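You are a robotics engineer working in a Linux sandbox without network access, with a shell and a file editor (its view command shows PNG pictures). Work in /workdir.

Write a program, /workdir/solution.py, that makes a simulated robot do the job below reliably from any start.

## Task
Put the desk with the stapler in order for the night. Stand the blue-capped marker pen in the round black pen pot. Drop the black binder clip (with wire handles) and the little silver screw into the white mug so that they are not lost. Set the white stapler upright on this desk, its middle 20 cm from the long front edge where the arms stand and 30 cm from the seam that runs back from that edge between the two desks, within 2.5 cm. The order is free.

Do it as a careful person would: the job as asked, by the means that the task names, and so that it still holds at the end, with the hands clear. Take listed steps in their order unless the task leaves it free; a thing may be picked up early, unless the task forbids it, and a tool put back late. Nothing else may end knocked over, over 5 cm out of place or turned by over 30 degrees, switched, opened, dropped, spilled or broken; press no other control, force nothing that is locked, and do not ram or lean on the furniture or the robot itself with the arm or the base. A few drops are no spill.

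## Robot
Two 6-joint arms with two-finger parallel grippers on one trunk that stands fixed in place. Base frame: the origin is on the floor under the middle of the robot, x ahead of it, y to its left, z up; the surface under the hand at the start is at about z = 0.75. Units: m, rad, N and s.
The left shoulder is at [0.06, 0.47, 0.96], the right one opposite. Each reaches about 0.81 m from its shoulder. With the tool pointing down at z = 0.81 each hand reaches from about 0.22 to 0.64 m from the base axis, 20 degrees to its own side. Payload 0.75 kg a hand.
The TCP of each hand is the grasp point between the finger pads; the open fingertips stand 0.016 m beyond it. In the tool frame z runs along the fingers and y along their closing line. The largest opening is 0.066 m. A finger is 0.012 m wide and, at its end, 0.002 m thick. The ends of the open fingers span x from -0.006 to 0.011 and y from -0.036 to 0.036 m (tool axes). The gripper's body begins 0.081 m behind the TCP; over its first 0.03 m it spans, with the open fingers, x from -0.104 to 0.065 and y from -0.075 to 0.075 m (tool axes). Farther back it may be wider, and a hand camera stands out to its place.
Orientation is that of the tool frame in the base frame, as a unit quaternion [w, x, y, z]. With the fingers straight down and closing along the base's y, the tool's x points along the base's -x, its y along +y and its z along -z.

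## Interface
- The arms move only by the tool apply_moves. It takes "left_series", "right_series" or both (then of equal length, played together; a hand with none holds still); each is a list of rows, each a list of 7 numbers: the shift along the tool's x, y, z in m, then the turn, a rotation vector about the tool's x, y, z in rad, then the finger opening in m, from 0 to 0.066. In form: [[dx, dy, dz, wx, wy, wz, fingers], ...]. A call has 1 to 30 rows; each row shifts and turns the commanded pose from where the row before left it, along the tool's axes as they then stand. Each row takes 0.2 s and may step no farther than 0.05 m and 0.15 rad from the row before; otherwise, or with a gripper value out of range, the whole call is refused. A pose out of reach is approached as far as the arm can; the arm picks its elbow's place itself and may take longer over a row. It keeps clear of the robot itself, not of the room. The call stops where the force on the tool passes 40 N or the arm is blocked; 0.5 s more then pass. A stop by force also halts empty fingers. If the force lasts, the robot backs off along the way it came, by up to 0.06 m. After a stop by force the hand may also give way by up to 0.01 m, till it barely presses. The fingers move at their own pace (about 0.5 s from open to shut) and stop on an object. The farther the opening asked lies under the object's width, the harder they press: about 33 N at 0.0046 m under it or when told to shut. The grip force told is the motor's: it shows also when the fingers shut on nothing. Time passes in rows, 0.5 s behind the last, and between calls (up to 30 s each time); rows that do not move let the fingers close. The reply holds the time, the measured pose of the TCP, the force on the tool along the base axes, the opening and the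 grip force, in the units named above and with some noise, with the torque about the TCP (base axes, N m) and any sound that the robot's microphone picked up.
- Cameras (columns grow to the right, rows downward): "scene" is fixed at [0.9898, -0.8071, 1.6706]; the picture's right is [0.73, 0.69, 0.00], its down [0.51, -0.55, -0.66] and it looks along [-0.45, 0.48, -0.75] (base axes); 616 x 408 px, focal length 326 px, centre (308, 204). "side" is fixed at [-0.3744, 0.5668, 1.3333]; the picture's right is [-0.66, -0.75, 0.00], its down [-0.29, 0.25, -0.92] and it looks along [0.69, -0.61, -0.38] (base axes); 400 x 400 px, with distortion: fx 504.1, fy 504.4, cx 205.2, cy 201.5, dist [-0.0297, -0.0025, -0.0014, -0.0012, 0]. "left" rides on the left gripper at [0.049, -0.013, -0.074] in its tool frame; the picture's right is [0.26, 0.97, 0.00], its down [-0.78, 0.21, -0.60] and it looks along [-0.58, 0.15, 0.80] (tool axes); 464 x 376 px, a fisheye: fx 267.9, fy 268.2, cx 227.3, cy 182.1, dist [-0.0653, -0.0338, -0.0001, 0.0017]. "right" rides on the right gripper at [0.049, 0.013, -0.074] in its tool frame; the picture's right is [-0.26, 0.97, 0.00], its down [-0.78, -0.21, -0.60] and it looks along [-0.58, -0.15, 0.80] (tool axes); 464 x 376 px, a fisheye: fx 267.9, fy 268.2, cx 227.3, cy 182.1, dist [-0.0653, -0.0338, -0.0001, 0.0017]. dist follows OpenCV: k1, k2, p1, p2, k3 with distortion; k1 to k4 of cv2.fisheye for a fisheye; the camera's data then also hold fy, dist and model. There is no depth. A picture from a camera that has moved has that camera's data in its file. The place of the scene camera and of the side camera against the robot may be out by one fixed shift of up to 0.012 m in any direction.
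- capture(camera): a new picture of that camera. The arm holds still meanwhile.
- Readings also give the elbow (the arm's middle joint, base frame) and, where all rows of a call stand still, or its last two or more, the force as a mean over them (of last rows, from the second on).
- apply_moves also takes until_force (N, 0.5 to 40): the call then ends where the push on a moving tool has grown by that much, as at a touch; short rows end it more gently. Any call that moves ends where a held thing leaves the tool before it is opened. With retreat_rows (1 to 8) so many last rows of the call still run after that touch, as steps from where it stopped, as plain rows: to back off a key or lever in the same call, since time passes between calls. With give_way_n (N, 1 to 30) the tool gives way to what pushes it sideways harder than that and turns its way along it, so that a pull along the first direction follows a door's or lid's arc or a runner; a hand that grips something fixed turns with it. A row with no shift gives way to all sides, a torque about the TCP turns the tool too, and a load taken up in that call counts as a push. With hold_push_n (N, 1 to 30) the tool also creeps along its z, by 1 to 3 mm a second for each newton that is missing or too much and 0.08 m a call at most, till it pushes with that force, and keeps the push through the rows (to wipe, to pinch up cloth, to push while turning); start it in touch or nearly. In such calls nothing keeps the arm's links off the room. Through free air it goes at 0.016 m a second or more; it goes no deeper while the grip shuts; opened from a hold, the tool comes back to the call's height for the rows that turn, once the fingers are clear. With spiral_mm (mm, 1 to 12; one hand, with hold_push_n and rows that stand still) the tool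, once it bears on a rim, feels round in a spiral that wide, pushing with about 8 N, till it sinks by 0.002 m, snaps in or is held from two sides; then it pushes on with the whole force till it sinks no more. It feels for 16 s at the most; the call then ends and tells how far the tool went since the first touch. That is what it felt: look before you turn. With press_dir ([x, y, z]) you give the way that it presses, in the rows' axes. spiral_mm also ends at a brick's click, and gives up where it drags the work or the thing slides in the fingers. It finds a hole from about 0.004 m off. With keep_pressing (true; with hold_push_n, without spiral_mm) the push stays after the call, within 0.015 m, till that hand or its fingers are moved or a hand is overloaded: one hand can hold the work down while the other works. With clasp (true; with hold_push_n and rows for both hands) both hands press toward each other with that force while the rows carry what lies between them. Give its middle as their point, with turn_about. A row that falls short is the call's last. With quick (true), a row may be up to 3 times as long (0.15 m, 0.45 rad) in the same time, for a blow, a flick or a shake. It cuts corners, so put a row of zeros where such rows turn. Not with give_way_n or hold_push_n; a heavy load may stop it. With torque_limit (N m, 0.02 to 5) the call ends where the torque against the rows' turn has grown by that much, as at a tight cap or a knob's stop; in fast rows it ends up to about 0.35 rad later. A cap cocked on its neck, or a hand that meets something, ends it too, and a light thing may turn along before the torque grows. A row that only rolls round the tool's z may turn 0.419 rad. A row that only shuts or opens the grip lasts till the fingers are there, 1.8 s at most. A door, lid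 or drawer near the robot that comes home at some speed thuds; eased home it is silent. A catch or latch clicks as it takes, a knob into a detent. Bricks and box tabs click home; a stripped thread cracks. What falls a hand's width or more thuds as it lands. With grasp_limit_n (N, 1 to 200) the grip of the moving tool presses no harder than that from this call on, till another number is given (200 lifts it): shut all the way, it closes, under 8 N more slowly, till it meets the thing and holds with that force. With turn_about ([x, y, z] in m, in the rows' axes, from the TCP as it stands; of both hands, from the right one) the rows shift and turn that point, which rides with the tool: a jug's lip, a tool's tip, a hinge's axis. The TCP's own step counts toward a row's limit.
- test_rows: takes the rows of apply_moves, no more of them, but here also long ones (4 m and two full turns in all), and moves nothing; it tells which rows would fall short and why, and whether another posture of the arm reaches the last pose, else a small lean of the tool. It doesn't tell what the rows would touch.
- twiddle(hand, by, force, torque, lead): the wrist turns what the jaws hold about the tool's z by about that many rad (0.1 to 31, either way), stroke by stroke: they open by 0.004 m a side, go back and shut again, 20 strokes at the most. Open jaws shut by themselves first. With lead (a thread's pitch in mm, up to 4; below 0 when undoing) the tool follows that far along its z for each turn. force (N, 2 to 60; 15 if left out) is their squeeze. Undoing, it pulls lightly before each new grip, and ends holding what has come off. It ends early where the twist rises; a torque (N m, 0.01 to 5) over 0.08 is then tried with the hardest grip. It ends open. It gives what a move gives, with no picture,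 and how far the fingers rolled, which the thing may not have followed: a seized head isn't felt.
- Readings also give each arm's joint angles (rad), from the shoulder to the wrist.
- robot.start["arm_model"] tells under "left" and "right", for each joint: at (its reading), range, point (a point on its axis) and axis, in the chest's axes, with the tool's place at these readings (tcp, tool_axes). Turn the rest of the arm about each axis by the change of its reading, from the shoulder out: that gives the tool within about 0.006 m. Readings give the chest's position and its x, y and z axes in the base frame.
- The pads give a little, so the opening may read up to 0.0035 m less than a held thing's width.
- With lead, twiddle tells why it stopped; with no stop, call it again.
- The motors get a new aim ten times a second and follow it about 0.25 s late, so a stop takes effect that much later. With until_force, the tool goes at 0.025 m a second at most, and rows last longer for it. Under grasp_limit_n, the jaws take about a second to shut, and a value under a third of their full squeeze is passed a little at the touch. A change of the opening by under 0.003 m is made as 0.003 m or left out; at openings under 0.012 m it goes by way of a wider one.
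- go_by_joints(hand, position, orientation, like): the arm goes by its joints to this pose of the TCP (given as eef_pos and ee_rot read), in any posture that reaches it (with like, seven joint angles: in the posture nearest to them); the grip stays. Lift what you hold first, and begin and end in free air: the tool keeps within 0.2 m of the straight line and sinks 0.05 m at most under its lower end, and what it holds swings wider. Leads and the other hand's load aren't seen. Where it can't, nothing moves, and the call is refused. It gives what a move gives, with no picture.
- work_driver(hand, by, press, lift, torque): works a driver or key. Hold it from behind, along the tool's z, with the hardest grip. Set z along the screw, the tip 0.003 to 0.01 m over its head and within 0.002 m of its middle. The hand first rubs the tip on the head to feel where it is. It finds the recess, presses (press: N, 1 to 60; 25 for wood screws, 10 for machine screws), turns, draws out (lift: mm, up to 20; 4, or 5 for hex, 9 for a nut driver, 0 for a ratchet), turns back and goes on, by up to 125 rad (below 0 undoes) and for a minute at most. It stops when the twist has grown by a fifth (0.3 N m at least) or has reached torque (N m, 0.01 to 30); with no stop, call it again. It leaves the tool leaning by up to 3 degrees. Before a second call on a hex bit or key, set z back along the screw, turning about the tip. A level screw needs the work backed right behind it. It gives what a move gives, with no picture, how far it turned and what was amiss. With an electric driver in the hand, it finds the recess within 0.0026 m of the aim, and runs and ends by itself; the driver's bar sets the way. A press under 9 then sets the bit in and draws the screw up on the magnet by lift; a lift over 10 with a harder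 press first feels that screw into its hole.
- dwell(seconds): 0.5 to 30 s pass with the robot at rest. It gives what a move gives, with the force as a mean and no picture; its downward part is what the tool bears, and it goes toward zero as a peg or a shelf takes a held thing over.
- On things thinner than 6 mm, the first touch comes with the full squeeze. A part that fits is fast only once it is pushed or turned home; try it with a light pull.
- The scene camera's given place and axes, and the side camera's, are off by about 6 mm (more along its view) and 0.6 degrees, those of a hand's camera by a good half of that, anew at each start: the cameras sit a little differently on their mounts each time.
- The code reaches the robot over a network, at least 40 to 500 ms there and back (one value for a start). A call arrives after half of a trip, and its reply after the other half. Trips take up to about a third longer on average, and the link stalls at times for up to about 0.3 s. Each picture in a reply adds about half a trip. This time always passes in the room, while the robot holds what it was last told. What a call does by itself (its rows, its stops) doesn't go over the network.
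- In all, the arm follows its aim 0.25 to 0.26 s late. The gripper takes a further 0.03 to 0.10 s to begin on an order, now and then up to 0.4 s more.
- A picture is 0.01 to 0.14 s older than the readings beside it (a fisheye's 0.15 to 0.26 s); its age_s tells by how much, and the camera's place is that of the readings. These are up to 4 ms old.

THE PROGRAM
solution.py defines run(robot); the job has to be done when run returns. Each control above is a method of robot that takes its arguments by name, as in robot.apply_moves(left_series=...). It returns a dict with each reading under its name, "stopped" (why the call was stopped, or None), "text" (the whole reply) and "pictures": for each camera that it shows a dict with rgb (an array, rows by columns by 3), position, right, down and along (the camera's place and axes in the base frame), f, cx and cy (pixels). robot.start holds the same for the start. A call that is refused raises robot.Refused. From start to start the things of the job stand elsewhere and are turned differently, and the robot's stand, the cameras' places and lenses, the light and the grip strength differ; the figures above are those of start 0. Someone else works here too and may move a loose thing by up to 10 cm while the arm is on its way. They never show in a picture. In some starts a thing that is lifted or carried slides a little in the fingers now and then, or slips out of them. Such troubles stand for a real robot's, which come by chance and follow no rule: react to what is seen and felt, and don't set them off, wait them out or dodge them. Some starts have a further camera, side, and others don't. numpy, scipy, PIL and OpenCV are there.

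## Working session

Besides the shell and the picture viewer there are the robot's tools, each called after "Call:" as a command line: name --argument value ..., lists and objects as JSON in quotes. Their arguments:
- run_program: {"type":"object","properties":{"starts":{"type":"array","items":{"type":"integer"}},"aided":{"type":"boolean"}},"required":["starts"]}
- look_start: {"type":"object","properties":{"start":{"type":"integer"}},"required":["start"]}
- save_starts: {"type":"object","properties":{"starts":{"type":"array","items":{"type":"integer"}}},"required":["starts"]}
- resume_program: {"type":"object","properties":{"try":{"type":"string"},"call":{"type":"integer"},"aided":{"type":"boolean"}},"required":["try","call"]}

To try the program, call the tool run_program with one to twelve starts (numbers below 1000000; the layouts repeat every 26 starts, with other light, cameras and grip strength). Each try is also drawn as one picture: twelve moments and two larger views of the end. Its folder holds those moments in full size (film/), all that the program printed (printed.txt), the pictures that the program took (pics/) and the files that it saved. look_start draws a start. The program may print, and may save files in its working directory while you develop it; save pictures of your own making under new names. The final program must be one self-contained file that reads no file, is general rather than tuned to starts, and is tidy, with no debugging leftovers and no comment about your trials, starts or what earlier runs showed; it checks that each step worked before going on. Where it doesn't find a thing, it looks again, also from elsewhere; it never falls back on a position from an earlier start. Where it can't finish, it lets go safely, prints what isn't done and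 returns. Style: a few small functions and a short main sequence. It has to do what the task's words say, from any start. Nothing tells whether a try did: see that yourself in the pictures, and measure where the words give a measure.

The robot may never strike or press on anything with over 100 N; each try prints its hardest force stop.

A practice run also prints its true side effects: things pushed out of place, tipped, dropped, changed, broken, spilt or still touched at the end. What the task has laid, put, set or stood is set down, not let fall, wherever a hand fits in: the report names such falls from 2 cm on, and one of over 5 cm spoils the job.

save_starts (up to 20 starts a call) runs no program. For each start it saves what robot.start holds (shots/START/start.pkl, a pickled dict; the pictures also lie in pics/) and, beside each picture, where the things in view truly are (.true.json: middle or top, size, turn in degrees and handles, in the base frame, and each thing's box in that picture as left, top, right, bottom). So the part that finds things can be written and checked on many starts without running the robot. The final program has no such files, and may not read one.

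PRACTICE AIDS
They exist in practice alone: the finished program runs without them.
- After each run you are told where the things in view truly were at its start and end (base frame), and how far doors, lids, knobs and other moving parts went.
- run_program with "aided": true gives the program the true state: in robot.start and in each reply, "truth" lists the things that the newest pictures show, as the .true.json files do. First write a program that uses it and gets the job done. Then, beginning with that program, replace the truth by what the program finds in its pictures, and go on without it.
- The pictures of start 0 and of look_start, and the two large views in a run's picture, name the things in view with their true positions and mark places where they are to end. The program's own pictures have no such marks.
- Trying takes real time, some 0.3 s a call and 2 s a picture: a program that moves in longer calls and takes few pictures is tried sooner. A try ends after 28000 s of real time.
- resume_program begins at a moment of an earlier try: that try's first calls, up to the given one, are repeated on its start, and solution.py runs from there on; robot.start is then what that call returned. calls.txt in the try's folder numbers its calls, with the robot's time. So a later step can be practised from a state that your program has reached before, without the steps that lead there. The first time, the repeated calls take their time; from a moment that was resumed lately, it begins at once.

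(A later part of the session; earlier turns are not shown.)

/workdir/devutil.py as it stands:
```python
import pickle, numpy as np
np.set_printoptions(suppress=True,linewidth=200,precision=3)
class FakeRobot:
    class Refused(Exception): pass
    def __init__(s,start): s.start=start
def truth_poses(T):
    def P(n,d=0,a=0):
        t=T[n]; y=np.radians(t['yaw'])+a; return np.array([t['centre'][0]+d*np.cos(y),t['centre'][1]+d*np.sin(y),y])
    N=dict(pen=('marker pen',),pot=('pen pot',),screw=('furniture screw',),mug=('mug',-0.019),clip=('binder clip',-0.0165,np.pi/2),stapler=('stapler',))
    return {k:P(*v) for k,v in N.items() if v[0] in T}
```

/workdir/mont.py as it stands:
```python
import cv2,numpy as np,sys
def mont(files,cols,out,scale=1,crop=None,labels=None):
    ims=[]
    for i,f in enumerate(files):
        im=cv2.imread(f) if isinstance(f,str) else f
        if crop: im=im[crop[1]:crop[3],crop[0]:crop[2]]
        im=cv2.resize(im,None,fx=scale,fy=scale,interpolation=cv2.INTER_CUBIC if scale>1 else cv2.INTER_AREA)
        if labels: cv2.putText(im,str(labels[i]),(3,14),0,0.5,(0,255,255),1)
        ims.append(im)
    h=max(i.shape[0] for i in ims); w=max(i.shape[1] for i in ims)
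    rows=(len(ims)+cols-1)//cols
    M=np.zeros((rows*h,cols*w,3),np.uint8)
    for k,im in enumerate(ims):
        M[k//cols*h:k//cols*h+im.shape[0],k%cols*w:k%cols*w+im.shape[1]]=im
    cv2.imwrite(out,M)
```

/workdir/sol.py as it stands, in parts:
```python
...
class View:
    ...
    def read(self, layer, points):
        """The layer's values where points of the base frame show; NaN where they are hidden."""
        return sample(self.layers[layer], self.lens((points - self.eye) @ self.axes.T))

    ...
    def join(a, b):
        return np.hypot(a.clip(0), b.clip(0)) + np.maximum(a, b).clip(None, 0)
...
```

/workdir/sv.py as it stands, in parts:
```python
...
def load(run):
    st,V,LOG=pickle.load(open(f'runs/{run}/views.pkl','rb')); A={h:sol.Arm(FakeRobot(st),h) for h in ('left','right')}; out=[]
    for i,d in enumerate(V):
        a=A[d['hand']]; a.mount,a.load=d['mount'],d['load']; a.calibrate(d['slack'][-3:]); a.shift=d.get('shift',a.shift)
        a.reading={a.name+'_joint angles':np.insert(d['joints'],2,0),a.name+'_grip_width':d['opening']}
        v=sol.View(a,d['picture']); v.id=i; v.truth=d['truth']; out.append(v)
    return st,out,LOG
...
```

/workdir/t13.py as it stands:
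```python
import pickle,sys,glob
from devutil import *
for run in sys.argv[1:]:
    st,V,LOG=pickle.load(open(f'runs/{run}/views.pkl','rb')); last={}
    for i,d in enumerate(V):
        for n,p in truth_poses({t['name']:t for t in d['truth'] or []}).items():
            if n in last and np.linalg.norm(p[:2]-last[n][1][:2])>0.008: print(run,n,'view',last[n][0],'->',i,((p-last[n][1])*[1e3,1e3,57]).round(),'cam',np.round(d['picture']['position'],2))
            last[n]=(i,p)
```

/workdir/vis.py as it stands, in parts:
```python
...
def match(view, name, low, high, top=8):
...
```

```bash
cd /workdir && grep -n -B14 -A3 'passed its limit' runs/013_start6/trace.txt | cut -c1-150 | head -60; grep -n -B30 'came down' runs/013_start7/trace.txt | cut -c1-150 | head -50
```

```text
271-    #136 t219 apply l n2 d(-3,3,3) p (207,376,785) F (2,-2,7) w 31.9  
272-    # miss (-5,-5,-3)
273-    #137 t221 apply l n2 d(-1,-2,4) p (206,375,780) F (0,1,6) w 31.9  
274-    # miss (-1,6,1)
275-    #138 t222 apply l n2 d(-3,1,3) p (206,376,776) F (-3,0,7) w 31.9  
276-    # miss (8,0,-1)
277-    #139 t223 apply l n2 d(-9,-3,-1) p (211,374,772) F (-9,2,8) w 31.9  
278-    # miss (-37,13,3)
279-    #140 t225 apply l n2 d(6,3,8) p (208,375,768) F (6,-1,6) w 31.9  
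280-    # miss (-30,7,6)
281-    #141 t226 apply l n2 d(-1,1,4) p (207,376,766) F (3,2,13) w 31.9  
282-    # miss (-18,-1,-11)
283-    #142 t227 apply l n2 d(-2,-1,3) p (207,376,766) F (8,4,29) w 31.4  
284-    # miss (-17,4,-47)
285:    #143 t229 apply l n2 d(-6,-1,1) p (207,376,766) F (3,-0,3) w 31.4 stopped in row 2 (left hand): the force on the tool passed its limit at 40 N
286:RETRY in reach the left arm was stopped: stopped in row 2 (left hand): the force on the tool passed its limit at 40 N (the readings are from after
287:RETRY in feel the left arm was stopped: stopped in row 2 (left hand): the force on the tool passed its limit at 40 N (the readings are from after 
288:RETRY in pick the left arm was stopped: stopped in row 2 (left hand): the force on the tool passed its limit at 40 N (the readings are from after 
289-    #144 t231 apply l n3 d(0,0,0) p (207,377,766) F (2,1,-0) w 43.4  left joints allow a turn about the tool's z of: [3.142, -2.967] stops so far:
290-    #145 t233 apply l n8 d(34,-6,-66) p (208,375,835) F (-0,1,-12) w 43.4  left joints allow a turn about the tool's z of: [3.142, -2.793] stops s
291-    # miss (-15,8,9)
1065-    # miss (-14,3,-16)
1066-    #565 t973 apply l n2 d(-1,-0,5) p (238,386,827) F (2,-2,8) w 31.7  left joints allow a turn about the tool's z of: [0.524, -5.411] stops so f
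1067-    # miss (-11,0,-14)
1068-    #566 t975 apply l n2 d(-1,0,5) p (238,386,821) F (-0,2,8) w 31.7  left joints allow a turn about the tool's z of: [0.175, -5.236] stops so fa
1069-    # miss (-10,-5,-9)
1070-    #567 t976 apply l n2 d(-0,0,5) p (239,385,817) F (3,1,9) w 31.7  left joints allow a turn about the tool's z of: [0.175, -5.236] stops so far
1071-    # miss (-15,2,-20)
1072-    #568 t977 apply l n2 d(-1,-0,5) p (238,385,811) F (3,1,8) w 31.7  left joints allow a turn about the tool's z of: [0.0, -5.061] stops so far:
1073-    # miss (-13,0,-18)
1074-    #569 t978 apply l n2 d(-0,-0,5) p (239,385,805) F (5,-1,8) w 31.7  left joints allow a turn about the tool's z of: [0.0, -5.061] stops so far
1075-    # miss (-20,5,-15)
1076-    #570 t980 apply l n2 d(-1,-0,5) p (238,384,800) F (4,-1,8) w 31.7  left joints allow a turn about the tool's z of: [0.0, -5.061] stops so far
1077-    # miss (-15,1,-13)
1078-    #571 t981 apply l n2 d(-1,0,5) p (238,384,795) F (4,-1,9) w 31.7  left joints allow a turn about the tool's z of: [0.0, -0.524] stops so far:
1079-    # miss (-15,3,-20)
1080-  feel False off (-0,-0,2) herr (-0)
1081-  look 117 left
1082-  find screw 117 1 -> (243,390) 0 deg score 0.56  err (6,-5) 0
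1083-    #573 t983 apply l n2 d(2,-3,0) p (237,384,794) F (4,0,9) w 31.7  left joints allow a turn about the tool's z of: [0.0, -0.524] stops so far: 
1084-    # miss (-2,28,-12)
1085-  glide off (0,-3,1)
1086-    #574 t984 apply l n2 d(-1,3,3) p (237,383,791) F (2,1,8) w 31.7  left joints allow a turn about the tool's z of: [0.0, -0.524] stops so far: 
1087-    # miss (2,17,-13)
1088-    #575 t985 apply l n2 d(0,-1,4) p (237,382,790) F (1,0,7) w 31.7  left joints allow a turn about the tool's z of: [0.0, -0.524] stops so far: 
1089-    # miss (6,29,-35)
1090-    #576 t986 apply l n2 d(0,-1,4) p (237,382,790) F (2,1,8) w 31.7  left joints allow a turn about the tool's z of: [0.0, -0.524] stops so far: 
1091-    # miss (8,40,-74)
1092-    #577 t988 apply l n2 d(-1,4,-7) p (231,382,791) F (3,1,-12) w 31.7  left joints allow a turn about the tool's z of: [0.0, -4.887] stops so fa
1093-    # miss (54,6,-12)
1094-  feel True off (-6,-5,40) herr (-0)
1095:RETRY in pick the fingers came down on something
```

```bash
cd /workdir && python t13.py $(ls runs/*/views.pkl | cut -d/ -f2) 2>&1 | tail -60
cat > t31.py <<'E'
# feel sequences: force against the way and miss per step
import re,sys,pickle,numpy as np
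for r in sys.argv[1:]:
    L=open(f'runs/{r}/trace.txt').read().split('\n'); seq=[]; name=''
    for l in L:
        if l.startswith('PLAN'): name=l.split()[1]
        m=re.match(r'    #\d+ t\d+ apply . n\d+ d\(.*?\) p \((.*?)\) F \((.*?)\)',l)
        if m: seq.append([np.array(eval(m[1]),float),np.array(eval(m[2]),float),None])
        elif l.startswith('    # miss') and seq: seq[-1][2]=np.array(eval(l.split()[2]))/10
        elif l.startswith('  feel') or l.startswith('RETRY in feel'):
            s=[x for x in seq if x[2] is not None]
            if 'True' in l: s=s[:-1]
            if len(s)>2:
                way=s[min(len(s)-1,3)][0]-s[0][0]; way/=np.linalg.norm(way)+1e-9
                if way[2]>-0.95 and l.startswith('  feel False'): pass
                else: way=np.array([0,0,-1.])
                print(r[-6:],name[:4],l.split()[1][:1],'x%.0f y%.0f'%tuple(s[-1][0][:2]),' '.join('%.0f/%.0f'%(-x[1]@way,x[2]@way) for x in s[-11:]))
            seq=[]
        elif l.startswith('  ') and not l.startswith('    '): seq=[]
E
python t31.py 010_start1 010_start9 013_start{0,2,4,5,6} | cut -c1-130
```

```text
013_start0 clip view 54 -> 55 [  47. -194.    0.] cam [0.39 0.09 1.07]
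013_start0 clip view 55 -> 56 [-22. 100. -15.] cam [0.35 0.23 1.04]
013_start0 clip view 56 -> 57 [-65. -52. 298.] cam [0.22 0.15 1.08]
013_start0 clip view 57 -> 58 [  36.  145. -283.] cam [0.32 0.36 1.09]
013_start0 clip view 58 -> 59 [  47. -192.   -2.] cam [0.38 0.09 1.08]
013_start0 clip view 59 -> 60 [-19.  99. -15.] cam [0.35 0.23 1.04]
013_start0 clip view 60 -> 61 [-63. -50. 298.] cam [0.22 0.15 1.08]
013_start0 clip view 61 -> 62 [  36.  140. -284.] cam [0.32 0.36 1.09]
013_start0 clip view 62 -> 63 [  44. -187.    0.] cam [0.38 0.09 1.08]
013_start0 clip view 63 -> 64 [  2. -11.   0.] cam [0.26 0.37 1.12]
013_start0 clip view 77 -> 78 [-31. 108.  17.] cam [0.35 0.23 1.04]
013_start0 clip view 78 -> 79 [-51. -50. 270.] cam [0.22 0.15 1.07]
013_start0 clip view 79 -> 80 [  36.  155. -286.] cam [0.32 0.37 1.09]
013_start0 clip view 80 -> 81 [  48. -203.   -1.] cam [0.39 0.1  1.07]
013_start0 clip view 81 -> 82 [-74. 215. 209.] cam [0.26 0.37 1.12]
013_start0 clip view 82 -> 83 [ 106. -164.   45.] cam [0.37 0.19 1.13]
013_start0 clip view 83 -> 84 [ 98. 177. -45.] cam [0.46 0.39 1.12]
013_start0 clip view 84 -> 85 [ -5. -78. -46.] cam [0.47 0.33 1.12]
013_start0 clip view 85 -> 86 [-76. 102. -44.] cam [0.4  0.43 1.12]
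013_start0 clip view 86 -> 87 [ -16. -280.    0.] cam [0.39 0.15 1.12]
013_start0 clip view 87 -> 88 [-111.  336.  134.] cam [ 0.26 -0.37  1.13]
013_start0 clip view 93 -> 94 [  46. -210. -239.] cam [0.35 0.23 1.04]
013_start0 clip view 94 -> 95 [-50. -48. 269.] cam [0.22 0.16 1.07]
013_start0 clip view 95 -> 96 [ 39.  63. -60.] cam [0.26 0.37 1.12]
013_start2 pen view 29 -> 30 [ 85.  14. -22.] cam [ 0.42 -0.02  1.03]
013_start2 pen view 30 -> 31 [  98.  -52. -183.] cam [ 0.42 -0.02  1.03]
013_start2 screw view 33 -> 34 [ 92. 135.  13.] cam [0.46 0.36 1.03]
013_start2 screw view 34 -> 35 [  9.  -8. -22.] cam [0.46 0.37 1.03]
013_start2 clip view 37 -> 38 [-120.  255.   -6.] cam [0.45 0.36 1.03]
013_start2 clip view 38 -> 39 [-13.  24.  -8.] cam [0.45 0.36 1.03]
013_start2 stapler view 43 -> 44 [-261.  -43.  -55.] cam [0.47 0.26 1.07]
013_start4 pen view 15 -> 16 [216. -70. -21.] cam [0.51 0.04 1.  ]
013_start4 pen view 16 -> 17 [109. -60.  27.] cam [0.51 0.03 1.01]
013_start4 screw view 61 -> 62 [251.  68.  38.] cam [0.48 0.46 1.03]
013_start4 screw view 62 -> 63 [-26. -23. 138.] cam [0.48 0.46 1.03]
013_start4 clip view 65 -> 66 [  -3.  443. -313.] cam [0.48 0.45 1.03]
013_start4 clip view 66 -> 67 [-15. -89. 332.] cam [0.44 0.32 1.07]
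013_start4 clip view 67 -> 68 [ -36.  169. -321.] cam [0.41 0.57 1.08]
013_start4 clip view 68 -> 69 [ -51. -118.  264.] cam [0.29 0.4  1.04]
013_start4 clip view 69 -> 70 [ 101.   37. -275.] cam [0.48 0.45 1.03]
013_start4 screw view 70 -> 71 [ -6.  -7. 143.] cam [0.48 0.45 1.03]
013_start4 clip view 70 -> 71 [ 14. -13.   6.] cam [0.48 0.45 1.03]
013_start5 pen view 15 -> 16 [245. -35.  28.] cam [ 0.51 -0.16  1.03]
013_start5 pen view 16 -> 17 [ 74. -36. -10.] cam [ 0.56 -0.17  1.03]
013_start5 screw view 19 -> 20 [187. 258. 105.] cam [0.56 0.39 1.02]
013_start5 screw view 20 -> 21 [  -7.  -44. -148.] cam [0.56 0.38 1.02]
013_start5 clip view 23 -> 24 [154. 392.  37.] cam [0.56 0.38 1.03]
013_start5 clip view 24 -> 25 [ 26. -48.  21.] cam [0.56 0.38 1.03]
013_start5 stapler view 29 -> 30 [-263.   55.  -68.] cam [0.44 0.24 1.06]
013_start6 mug view 12 -> 13 [77. 10.  0.] cam [0.29 0.46 0.99]
013_start6 pen view 15 -> 16 [170. -70. -63.] cam [ 0.45 -0.23  1.03]
013_start6 pen view 16 -> 17 [  1. -63.  43.] cam [ 0.45 -0.23  1.03]
013_start6 screw view 33 -> 34 [-32.  -8. 109.] cam [0.26 0.37 1.13]
013_start6 clip view 71 -> 72 [132. 189.  10.] cam [0.53 0.33 1.03]
013_start6 clip view 72 -> 73 [-6. 39. 14.] cam [0.53 0.33 1.03]
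013_start6 stapler view 77 -> 78 [-278.   17.  -82.] cam [0.43 0.19 1.07]
013_start7 pen view 15 -> 16 [ 224. -109.  176.] cam [ 0.58 -0.13  1.02]
013_start7 pen view 16 -> 17 [ 47. 131. -73.] cam [ 0.55 -0.11  1.02]
013_start7 clip view 119 -> 120 [-71. 177.  23.] cam [0.36 0.37 1.02]
013_start7 clip view 120 -> 121 [-34.  13.  -2.] cam [0.36 0.37 1.02]
start1 pen F x283 y-125 21/-4 19/-4 18/-3 18/-3 18/-3 17/-3 16/-2 16/-3 14/-4 14/-3 15/-2
start1 pen T x283 y-127 6/1 6/0 4/0 6/-0 5/-1 10/1 15/4 20/8
start1 pen T x472 y-147 3/-2 4/-1 3/-2 3/-1 4/-1 4/-2 4/-0 4/0 7/1 8/5 13/8
start1 scre F x404 y202 6/0 6/-0 6/0 6/0 4/1 6/0 4/0 7/-1 4/0 6/-0 5/0
start1 scre T x408 y201 5/-1 4/0 5/-0 3/-0 5/-2 5/0 6/2 13/5
start1 scre F x557 y286 6/-1 4/-1 6/-1 6/-1 4/-2 5/-1 5/-2 6/-2 5/-3 2/-0 4/-0
start1 clip F x450 y141 1/2 2/0 5/0 2/-0 6/0 3/0 5/-1 4/0 4/0 5/-1 4/1
start1 clip T x451 y142 5/-2 4/-1 5/-1 6/-2 5/-1 6/-1 7/0 12/4 19/8
start1 clip F x555 y278 3/0 6/-1 5/-3 4/-2 6/-2 4/-2 0/1 5/-0 4/-2 5/1 3/1
start1 stap F x614 y106 12/-0 11/-1 13/-1 12/-1 14/-1 14/-1 14/-1 15/-1 16/-1 16/-2 15/-2
start1 stap F x614 y105 14/-1 13/-0 13/-1 15/-1 15/-1 15/-1 15/-1 16/-1 17/-2 16/-1 17/-1
start1 stap T x614 y105 4/-2 6/-1 5/-3 5/-2 5/-1 4/-3 6/-1 7/2 13/5
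start1 stap T x363 y156 4/-0 4/-2 3/-1 4/-1 7/2 10/4 17/8
start9 pen F x366 y-189 8/-0 5/1 7/0 7/1 4/1 8/2 3/-0 8/-0 9/-0 9/1 9/1
start9 pen T x367 y-186 6/2 6/1 6/1 7/1 6/2 5/1 9/2 14/6
start9 pen T x550 y-24 5/-2 3/-1 4/-1 4/-1 6/-1 6/-2 3/-3 5/-0 5/0 7/4 7/8
start9 scre F x403 y304 5/-1 2/-0 5/-1 3/0 6/-0 4/0 6/-1 3/0 5/0 4/0 5/0
start9 scre T x404 y304 6/-0 4/1 6/1 6/-0 5/1 5/0 12/0 17/4 26/8
start9 scre F x562 y400 5/-1 6/-2 5/-2 0/-1 1/0 6/-1 5/-1 6/-1 5/-1 5/-2 5/-3
start9 clip F x464 y-31 6/-0 6/-1 6/-0 6/-0 7/-1 8/-2 8/-0 8/-1 8/-2 8/-1 9/-1
start9 clip T x462 y-30 -7/5 4/1 4/3 2/-2 2/5
start9 clip F x563 y412 6/-2 6/-2 -3/-1 -2/2 4/-3 -3/-0 6/-1 5/-2 1/-1 -4/1 5/-2
start9 stap F x663 y117 19/-0 19/-1 18/-1 20/-1 19/-0 21/-1 22/-1 21/-0 22/-1 24/-0 26/-0
start9 stap T x663 y116 4/-4 4/-0 -4/2 -7/8
start9 stap F x662 y109 17/-1 18/-0 18/-0 18/-1 19/-1 19/-1 19/-0 20/-1 21/-1 22/-1 24/-1
start9 stap T x664 y109 4/-8 6/-3 4/-2 -5/-3 6/-0 3/-6 -5/-1 -5/-1 8/3 11/6
start9 stap T x412 y152 3/-5 -9/-4 3/-2 2/-2 3/-3 3/-2 1/-1 -8/-2 6/1 11/4 14/7
start0 pen F x314 y-35 1/0 6/1 5/-1 5/-1 6/-1 6/-1 7/-1 5/-1 4/-2 6/-1 4/-2
start0 pen F x315 y15 1/-1 6/-2 1/0 2/-2 4/-1 5/-1 -3/0 -2/1 4/-1 0/-0 4/-2
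start0 pen T x316 y15 5/-4 4/0 -7/-0 5/-3 5/-1 0/1 12/4 16/8
start0 pen F x395 y-20 0/1 2/1 2/-0 0/-0 1/-1 1/-0 0/1 -0/-0 4/-2 -3/-2 -1/1
start0 pen T x400 y-21 3/-5 3/-2 -8/-3 -6/0 -5/4 4/-2 6/1 -4/4 12/8
start0 pen T x368 y-275 4/-2 4/-2 4/-0 6/-2 6/-1 4/-1 5/-2 4/0 5/0 10/3 17/7
start0 scre F x313 y104 6/-2 6/-0 5/-1 6/-0 5/-1 6/0 6/-1 6/-1 5/-0 4/1 5/-1
start0 scre T x314 y105 5/-1 4/-0 4/-1 4/0 5/-1 5/1 5/1 14/4 19/8
start0 scre F x349 y223 5/0 6/-0 5/-1 8/-0 6/-0 1/-0 4/-1 2/1 6/-0 5/-1 6/-1
start0 clip F x458 y-65 14/-2 14/-0 15/-1 15/0 15/-1 16/-0 17/1 17/-1 18/-1 18/-0 19/-1
start0 clip T x462 y-68 5/1 4/-5 4/-3 6/-2 5/-2 8/1 9/6
start0 clip T x351 y145 6/-1 5/-1 6/-1 4/-1 5/-1 5/-1 4/-1 4/-1 5/0 10/4 19/10
start0 clip F x352 y140 6/-3 6/-1 4/-0 4/0 5/2 5/-2 4/-1 5/-2 5/-2 7/-2 5/-2
start0 clip T x353 y139 5/-0 4/-2 4/-2 3/-1 6/-2 8/-1 13/3 19/7
start0 clip F x290 y279 8/0 8/0 6/1 7/-1 3/0 6/0 4/0 7/0 5/1 5/-1 5/0
start0 clip i x289 y280 4/1 7/0 6/-1 6/-0 6/-0 6/-1 14/1 33/4
start0 clip F x287 y281 6/1 3/1 6/1 3/1 6/0 7/-0 4/1 6/1 7/0 4/0 6/-0
start0 clip i x291 y280 7/-1 7/-1 6/-1 6/-1 6/-1 4/-0 13/1 28/5
start2 pen F x328 y-12 4/-2 5/-2 -1/1 4/-3 6/-2 5/-1 2/-3 -1/-2 5/-2 6/-2 2/-2
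start2 pen T x330 y-11 4/-1 4/0 5/-3 -7/-1 4/-2 3/-2 8/0 11/4 14/8
start2 pen F x325 y-26 5/-2 5/-2 2/-2 1/-4 -3/-1 0/-3 2/-2 5/-2 2/-1 5/-3 3/-2
start2 pen T x327 y-25 4/-2 4/-0 4/-3 4/-2 4/-2 3/-1 10/-1 11/3 16/7
start2 pen T x446 y-54 8/0 7/-4 7/-2 8/-3 7/0 7/-0 8/-2 8/-1 8/-0 11/4 12/9
start2 scre F x334 y206 6/-1 6/-0 7/-0 6/-1 6/-0 6/-1 7/-1 6/-1 7/-1 7/-1 6/-1
start2 scre T x334 y207 6/-0 5/0 4/-1 6/-0 6/-2 6/-0 9/2 21/5
start2 scre F x458 y362 7/-0 7/-2 6/-0 6/1 6/-0 6/-1 6/-1 2/-0 5/-1 2/1 6/0
start2 clip F x596 y91 15/-2 15/-1 15/-1 14/-1 15/-1 16/-1 16/-2 16/-3 18/-1 18/-1 17/-2
start2 clip T x594 y92 5/-6 6/-3 5/-2 -8/2 5/-8 5/-2 9/1 12/4 16/8
start2 clip F x457 y363 6/-0 6/-1 6/-1 8/-0 6/0 6/-0 7/-0 5/-0 6/-1 6/-2 6/-1
start2 stap F x663 y207 10/-0 10/-1 10/-0 5/-2 12/-1 13/-2 2/-2 14/-1 14/-0 13/0 15/-1
start2 stap T x665 y207 4/-2 -6/2 4/-6 6/-4 6/-3 5/-2 4/-1 0/4 -7/8 2/11 15/15
start2 stap T x420 y163 5/-1 8/3 13/6
start4 pen F x313 y95 10/-1 10/-0 10/-0 9/-1 9/-1 -0/0 8/-2 7/-1 6/-1 7/-1 2/-1
start4 pen T x314 y91 4/-1 5/-2 5/-1 5/-1 4/-2 4/-1 11/2 15/5
start4 pen T x589 y-19 -7/8 4/-2 5/-4 5/-2 5/-3 5/-5 6/-4 6/-4 0/1 6/3 8/7
start4 scre F x256 y389 7/0 8/1 7/1 8/1 8/1 7/1 7/0 8/1 8/-0 7/-0 8/1
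start4 scre i x256 y390 7/0 7/1 6/-0 6/-0 4/-0 5/0 12/2 36/4
start4 scre F x256 y399 8/1 7/1 8/-0 8/-0 8/1 8/1 8/1 8/1 8/1 6/1 7/1
start4 scre i x252 y399 6/1 5/1 8/1 8/1 7/0 7/0 10/0 30/4
start4 scre F x256 y387 8/0 8/1 8/1 7/0 7/2 7/0 8/1 8/2 7/0 8/1 8/1
start4 scre i x255 y390 6/-0 5/-0 7/-0 6/0 7/0 6/0 15/1 33/5
start4 scre F x260 y392 7/-2 6/-1 7/-1 6/1 7/-0 7/0 7/1 6/1 7/1 7/1 8/1
start4 scre T x261 y389 6/0 5/0 6/-0 5/-0 6/-0 6/-0 17/2 28/6
start4 scre F x482 y451 5/-1 5/-1 6/0 6/-0 2/0 6/-1 5/-1 5/-1 1/-0 4/-2 5/-1
start4 clip F x466 y34 3/-2 10/-2 2/-2 11/-1 3/-1 12/-0 3/-2 13/-1 13/-1 14/-1 13/-1
start4 clip T x468 y32 4/3 4/-3 3/-1 -1/-1 3/-1 4/-3 5/1 10/5 16/8
start4 clip F x480 y467 0/2 7/-1 1/1 6/1 6/-0 6/-0 5/-0 6/-0 5/-2 6/0 5/0
start5 pen F x277 y-135 4/1 4/0 4/0 5/0 5/1 5/1 3/-0 5/1 6/0 2/1 4/1
start5 pen T x280 y-135 5/-0 6/1 5/-1 5/0 6/-0 6/-0 10/2 16/6
start5 pen T x553 y-168 2/-2 4/-2 4/-5 2/-1 3/-1 4/-4 2/-2 5/-3 4/-1 7/3 11/6
start5 scre F x373 y156 5/0 3/0 5/-0 5/-1 6/0 5/-0 4/0 4/-0 4/0 6/-0 6/-1
start5 scre T x376 y155 5/-0 4/-0 5/0 4/-0 5/-0 5/-0 6/-0 11/3 23/7
start5 scre F x569 y392 6/-1 3/-3 1/-2 -2/-1 1/2 3/-3 0/-1 6/-2 4/-1 4/-3 5/-2
start5 clip F x394 y21 5/-2 6/-1 1/-1 5/-2 6/-3 2/-1 5/-2 3/-1 5/-2 3/-2 5/-1
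start5 clip T x392 y19 6/-1 3/-1 4/-1 3/-1 -8/-2 5/1 10/5
start5 clip F x564 y386 6/-2 5/0 6/-2 6/-1 -1/-0 -2/0 6/-1 5/-1 6/-2 6/-0 6/-1
start5 stap F x613 y106 13/-0 13/-0 15/-1 14/-1 15/-1 15/-0 16/-0 16/-0 17/-1 17/-1 18/-0
start5 stap T x616 y105 5/-4 4/-3 5/-1 4/-4 4/-2 4/-3 5/-3 6/-1 -6/3 9/7
start5 stap T x368 y159 4/-2 4/-2 3/-1 4/-1 6/1 13/4 18/8
start6 pen F x324 y-106 8/-2 8/-2 9/-2 8/-2 8/-1 7/-1 7/-0 5/-1 4/-1 3/-3 6/-1
start6 pen T x325 y-105 5/-0 6/-1 5/-1 4/-1 -2/-0 4/0 5/-1 10/3 14/6
start6 pen T x443 y-216 5/-1 4/-2 4/-0 3/-1 5/-0 5/-2 4/0 4/-1 3/0 10/4 15/7
start6 scre F x208 y376 8/1 8/1 9/1 8/2 8/2 9/2 9/1 9/1 8/2 9/2 9/3
start6 scre i x207 y376 6/1 7/0 6/-0 7/0 8/-0 6/-1 13/1 29/5
start6 scre F x209 y378 7/-0 7/-0 6/0 7/1 6/2 7/1 7/1 8/1 8/1 8/2 9/2
start6 scre T x210 y371 7/0 6/0 7/0 6/1 5/0 6/0 14/1 22/5 38/8
start6 clip F x401 y104 7/-1 7/-1 5/-1 6/-1 6/-1 6/0 6/-0 5/-0 6/-0 4/-0 5/-1
start6 clip T x403 y103 5/-1 4/1 5/0 5/0 6/-1 6/-2 6/2 13/5 17/8
start6 clip F x528 y330 -2/-1 6/-1 5/-1 6/-1 6/-1 6/-0 6/-0 6/0 7/1 6/-0 5/0
start6 stap F x572 y145 3/-1 5/-2 6/-1 5/-1 6/-1 4/-3 6/-0 6/-0 7/-1 7/-1 7/-1
start6 stap T x576 y145 6/-4 5/-1 5/1 6/-0 4/-2 4/-1 4/0 -1/-3 6/0 6/5 10/8
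start6 stap T x306 y154 5/-1 3/-1 5/0 4/-1 2/-0 7/2 16/5 21/9
```

```bash
cd /workdir && cat > t13.py <<'E'
import pickle,sys,glob
from devutil import *
for run in sys.argv[1:]:
    st,V,LOG=pickle.load(open(f'runs/{run}/views.pkl','rb')); last={}
    for i,d in enumerate(V):
        T={t['name']:t for t in d['truth'] or []}
        for n,p in truth_poses(T).items():
            held=len(d.get('load',[]))>0
            if n in last and np.linalg.norm(p[:2]-last[n][1][:2])>0.008 and (n in('mug','pot') or not(held or last[n][2])) and np.linalg.norm(p[:2]-last[n][1][:2])<0.11: print(run,n,'view',last[n][0],'->',i,'from',(last[n][1][:2]*1e3).round(),((p-last[n][1])*[1e3,1e3,57]).round(),'cam',np.round(V[last[n][0]]['picture']['position'],2),np.round(d['picture']['position'],2))
            last[n]=(i,p,held)
E
python t13.py $(ls runs/*/views.pkl | cut -d/ -f2) 2>&1 | tail -40; ls runs | wc -l; ls runs/*/views.pkl | cut -d/ -f2 | tr '\n' ' '; grep -h 'left the tool' runs/*/trace.txt | grep -c '^    #'; grep -c 'left the tool' runs/*/trace.txt | tr '\n' ' '
```

```text
007_start1 pen view 16 -> 17 from [ 261. -160.] [ 30. -21.   1.] cam [ 0.34 -0.06  0.84] [0.41 0.16 0.93]
008_start1 pen view 12 -> 13 from [ 261. -160.] [ 88. -41.  15.] cam [ 0.36 -0.02  0.88] [ 0.34 -0.06  0.84]
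008_start6 pen view 16 -> 17 from [ 276. -100.] [ 4. 27.  1.] cam [ 0.4  -0.13  0.83] [0.41 0.16 0.92]
009_start1 stapler view 133 -> 134 from [617.  92.] [-20.  -6.  10.] cam [0.59 0.18 0.84] [0.55 0.16 0.8 ]
009_start1 stapler view 134 -> 135 from [597.  86.] [-19. -10.  -1.] cam [0.55 0.16 0.8 ] [0.52 0.13 0.8 ]
009_start1 stapler view 135 -> 136 from [578.  76.] [-25. -10.  -2.] cam [0.52 0.13 0.8 ] [0.51 0.09 0.8 ]
009_start1 pen view 136 -> 137 from [492. 159.] [-40.   4. -53.] cam [0.51 0.09 0.8 ] [0.43 0.17 0.91]
009_start1 stapler view 140 -> 141 from [399. 156.] [   5.   19. -348.] cam [0.44 0.17 0.83] [0.46 0.21 0.83]
009_start1 pen view 141 -> 142 from [453. 164.] [ 20. -11.  -2.] cam [0.46 0.21 0.83] [0.41 0.23 0.94]
009_start1 stapler view 141 -> 142 from [404. 175.] [-7. 23.  8.] cam [0.46 0.21 0.83] [0.41 0.23 0.94]
009_start1 stapler view 147 -> 148 from [396. 201.] [-5. 24. 14.] cam [0.45 0.22 0.85] [0.44 0.27 0.85]
009_start1 stapler view 148 -> 149 from [391. 225.] [-59. -84. -12.] cam [0.44 0.27 0.85] [0.36 0.17 0.95]
009_start1 stapler view 154 -> 155 from [332. 141.] [-2. 12.  5.] cam [0.3  0.12 0.84] [0.31 0.16 0.84]
009_start1 stapler view 155 -> 156 from [330. 153.] [-3. 12.  9.] cam [0.31 0.16 0.84] [0.33 0.18 0.84]
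009_start1 stapler view 156 -> 157 from [327. 165.] [-23. -23. -24.] cam [0.33 0.18 0.84] [0.35 0.14 0.95]
009_start1 stapler view 185 -> 186 from [304. 142.] [ 4. 19. 10.] cam [0.32 0.13 0.89] [0.34 0.16 0.86]
009_start1 stapler view 186 -> 187 from [308. 161.] [-2. 15. 12.] cam [0.34 0.16 0.86] [0.36 0.19 0.86]
009_start1 stapler view 187 -> 188 from [306. 176.] [ 16. -57.  20.] cam [0.36 0.19 0.86] [0.4  0.19 0.96]
009_start1 stapler view 196 -> 197 from [322. 119.] [-15.  15.  14.] cam [0.36 0.17 0.87] [0.32 0.21 0.83]
009_start1 stapler view 197 -> 198 from [307. 134.] [-21.  10.  13.] cam [0.32 0.21 0.83] [0.27 0.21 0.83]
009_start1 stapler view 198 -> 199 from [286. 144.] [67.  3. 17.] cam [0.27 0.21 0.83] [0.34 0.19 0.94]
009_start3 mug view 13 -> 14 from [398. 424.] [-41. -31.   2.] cam [0.33 0.51 0.99] [0.21 0.07 0.9 ]
009_start3 stapler view 154 -> 155 from [351. 200.] [-11.  20.   7.] cam [0.38 0.24 0.88] [0.36 0.27 0.85]
009_start3 stapler view 157 -> 158 from [339. 221.] [ 18. -21.  -5.] cam [0.36 0.26 0.85] [0.35 0.22 0.95]
010_start0 pen view 15 -> 16 from [349. -49.] [-39.  35.  -4.] cam [0.26 0.02 0.85] [0.26 0.37 1.13]
010_start0 pen view 86 -> 87 from [ 484. -164.] [ 13. -83. -18.] cam [ 0.43 -0.2   0.94] [ 0.42 -0.21  0.88]
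013_start0 pen view 14 -> 15 from [349. -49.] [ 3. 52.  4.] cam [0.22 0.04 0.9 ] [0.26 0.02 0.84]
013_start6 mug view 12 -> 13 from [451. 311.] [77. 10.  0.] cam [0.68 0.47 1.  ] [0.29 0.46 0.99]
013_start6 screw view 33 -> 34 from [196. 377.] [-32.  -8. 109.] cam [0.22 0.37 0.88] [0.26 0.37 1.13]
30
006_start1 007_start1 007_start2 007_start3 008_start1 008_start4 008_start5 008_start6 009_start1 009_start3 010_start0 010_start1 010_start9 013_start0 013_start2 013_start4 013_start5 013_start6 013_start7 5
runs/006_start1/trace.txt:0 runs/007_start1/trace.txt:0 runs/007_start2/trace.txt:0 runs/007_start3/trace.txt:0 runs/008_start1/trace.txt:0 runs/008_start4/trace.txt:0 runs/008_start5/trace.txt:0 runs/008_start6/trace.txt:0 runs/009_start1/trace.txt:0 runs/009_start3/trace.txt:0 runs/010_start0/trace.txt:6 runs/010_start1/trace.txt:0 runs/010_start9/trace.txt:0 runs/013_start0/trace.txt:7 runs/013_start2/trace.txt:4 runs/013_start4/trace.txt:0 runs/013_start5/trace.txt:0 runs/013_start6/trace.txt:0 runs/013_start7/trace.txt:0 
```

```bash
cd /workdir && python sv.py 013_start6 18 19 32 33 34 46 58 17 && grep -n -A34 'look 33 ' runs/013_start6/trace.txt | grep -v miss | cut -c1-90; ls runs/013_start6 runs/013_start6/film | head -30
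```

```text
379:  look 33 left
380-  find screw 33 1 -> (195,373) 0 deg score 0.60  err (-1,-4) 0
381-    #195 t330 apply l n2 d(-6,-10,-5) p (212,371,791) F (-11,4,4) w 31.9  left joints 
383-  glide off (3,0,1)
384-    #196 t331 apply l n2 d(-6,0,0) p (215,370,788) F (-10,4,7) w 31.9  left joints all
386-    #197 t332 apply l n2 d(4,3,9) p (212,370,784) F (5,-0,6) w 31.9  left joints allow
388-    #198 t333 apply l n2 d(-3,3,3) p (212,373,780) F (5,-2,7) w 31.9  left joints allo
390-    #199 t335 apply l n2 d(-1,-3,4) p (211,371,776) F (5,-2,6) w 31.9  left joints all
392-    #200 t336 apply l n2 d(-3,1,3) p (210,371,772) F (4,-2,5) w 31.9  left joints allo
394-    #201 t337 apply l n2 d(-2,1,3) p (210,372,768) F (6,-1,6) w 31.9  left joints allo
396-    #202 t339 apply l n2 d(-8,-3,-2) p (210,371,765) F (-13,5,14) w 31.7  left joints 
398-    #203 t340 apply l n2 d(3,3,7) p (210,371,765) F (9,-4,22) w 31.7  left joints allo
400-    #204 t341 apply l n2 d(-2,-1,4) p (210,371,765) F (9,-1,38) w 31.7  left joints al
402-    #205 t343 apply l n2 d(4,-1,-8) p (210,371,765) F (3,2,13) w 31.7  left joints all
404-  feel True off (1,-0,17) herr (-0)
405-    #206 t344 apply l n2 d(3,1,-4) p (210,371,765) F (9,-1,-4) w 32.2  left joints all
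407-  glide off (1,-0,-1)
408-    #207 t346 apply l n3 d(0,0,0) p (210,372,765) F (9,-2,-6) w 0.0  left joints allow
409-RETRY in pick the screw is not in the fingers (opening 0.000 m)
410-    #208 t348 apply l n3 d(0,0,0) p (210,372,765) F (0,-1,-0) w 12.0  left joints allo
411-    #209 t350 apply l n8 d(40,-5,-58) p (210,372,832) F (-3,-0,-11) w 12.0  left joint
413-    #210 t352 apply l n3 d(0,0,0) p (211,371,832) F (-3,1,-10) w 66.0  left joints all
runs/013_start6:
calls.pkl
calls.txt
film
film.png
pics
printed.txt
solution.py
trace.txt
views.pkl

runs/013_start6/film:
00_0s.png
01_23s.png
02_74s.png
03_102s.png
04_130s.png
05_162s.png
06_203s.png
07_253s.png
08_337s.png
09_487s.png
10_616s.png
11_735s.png
```

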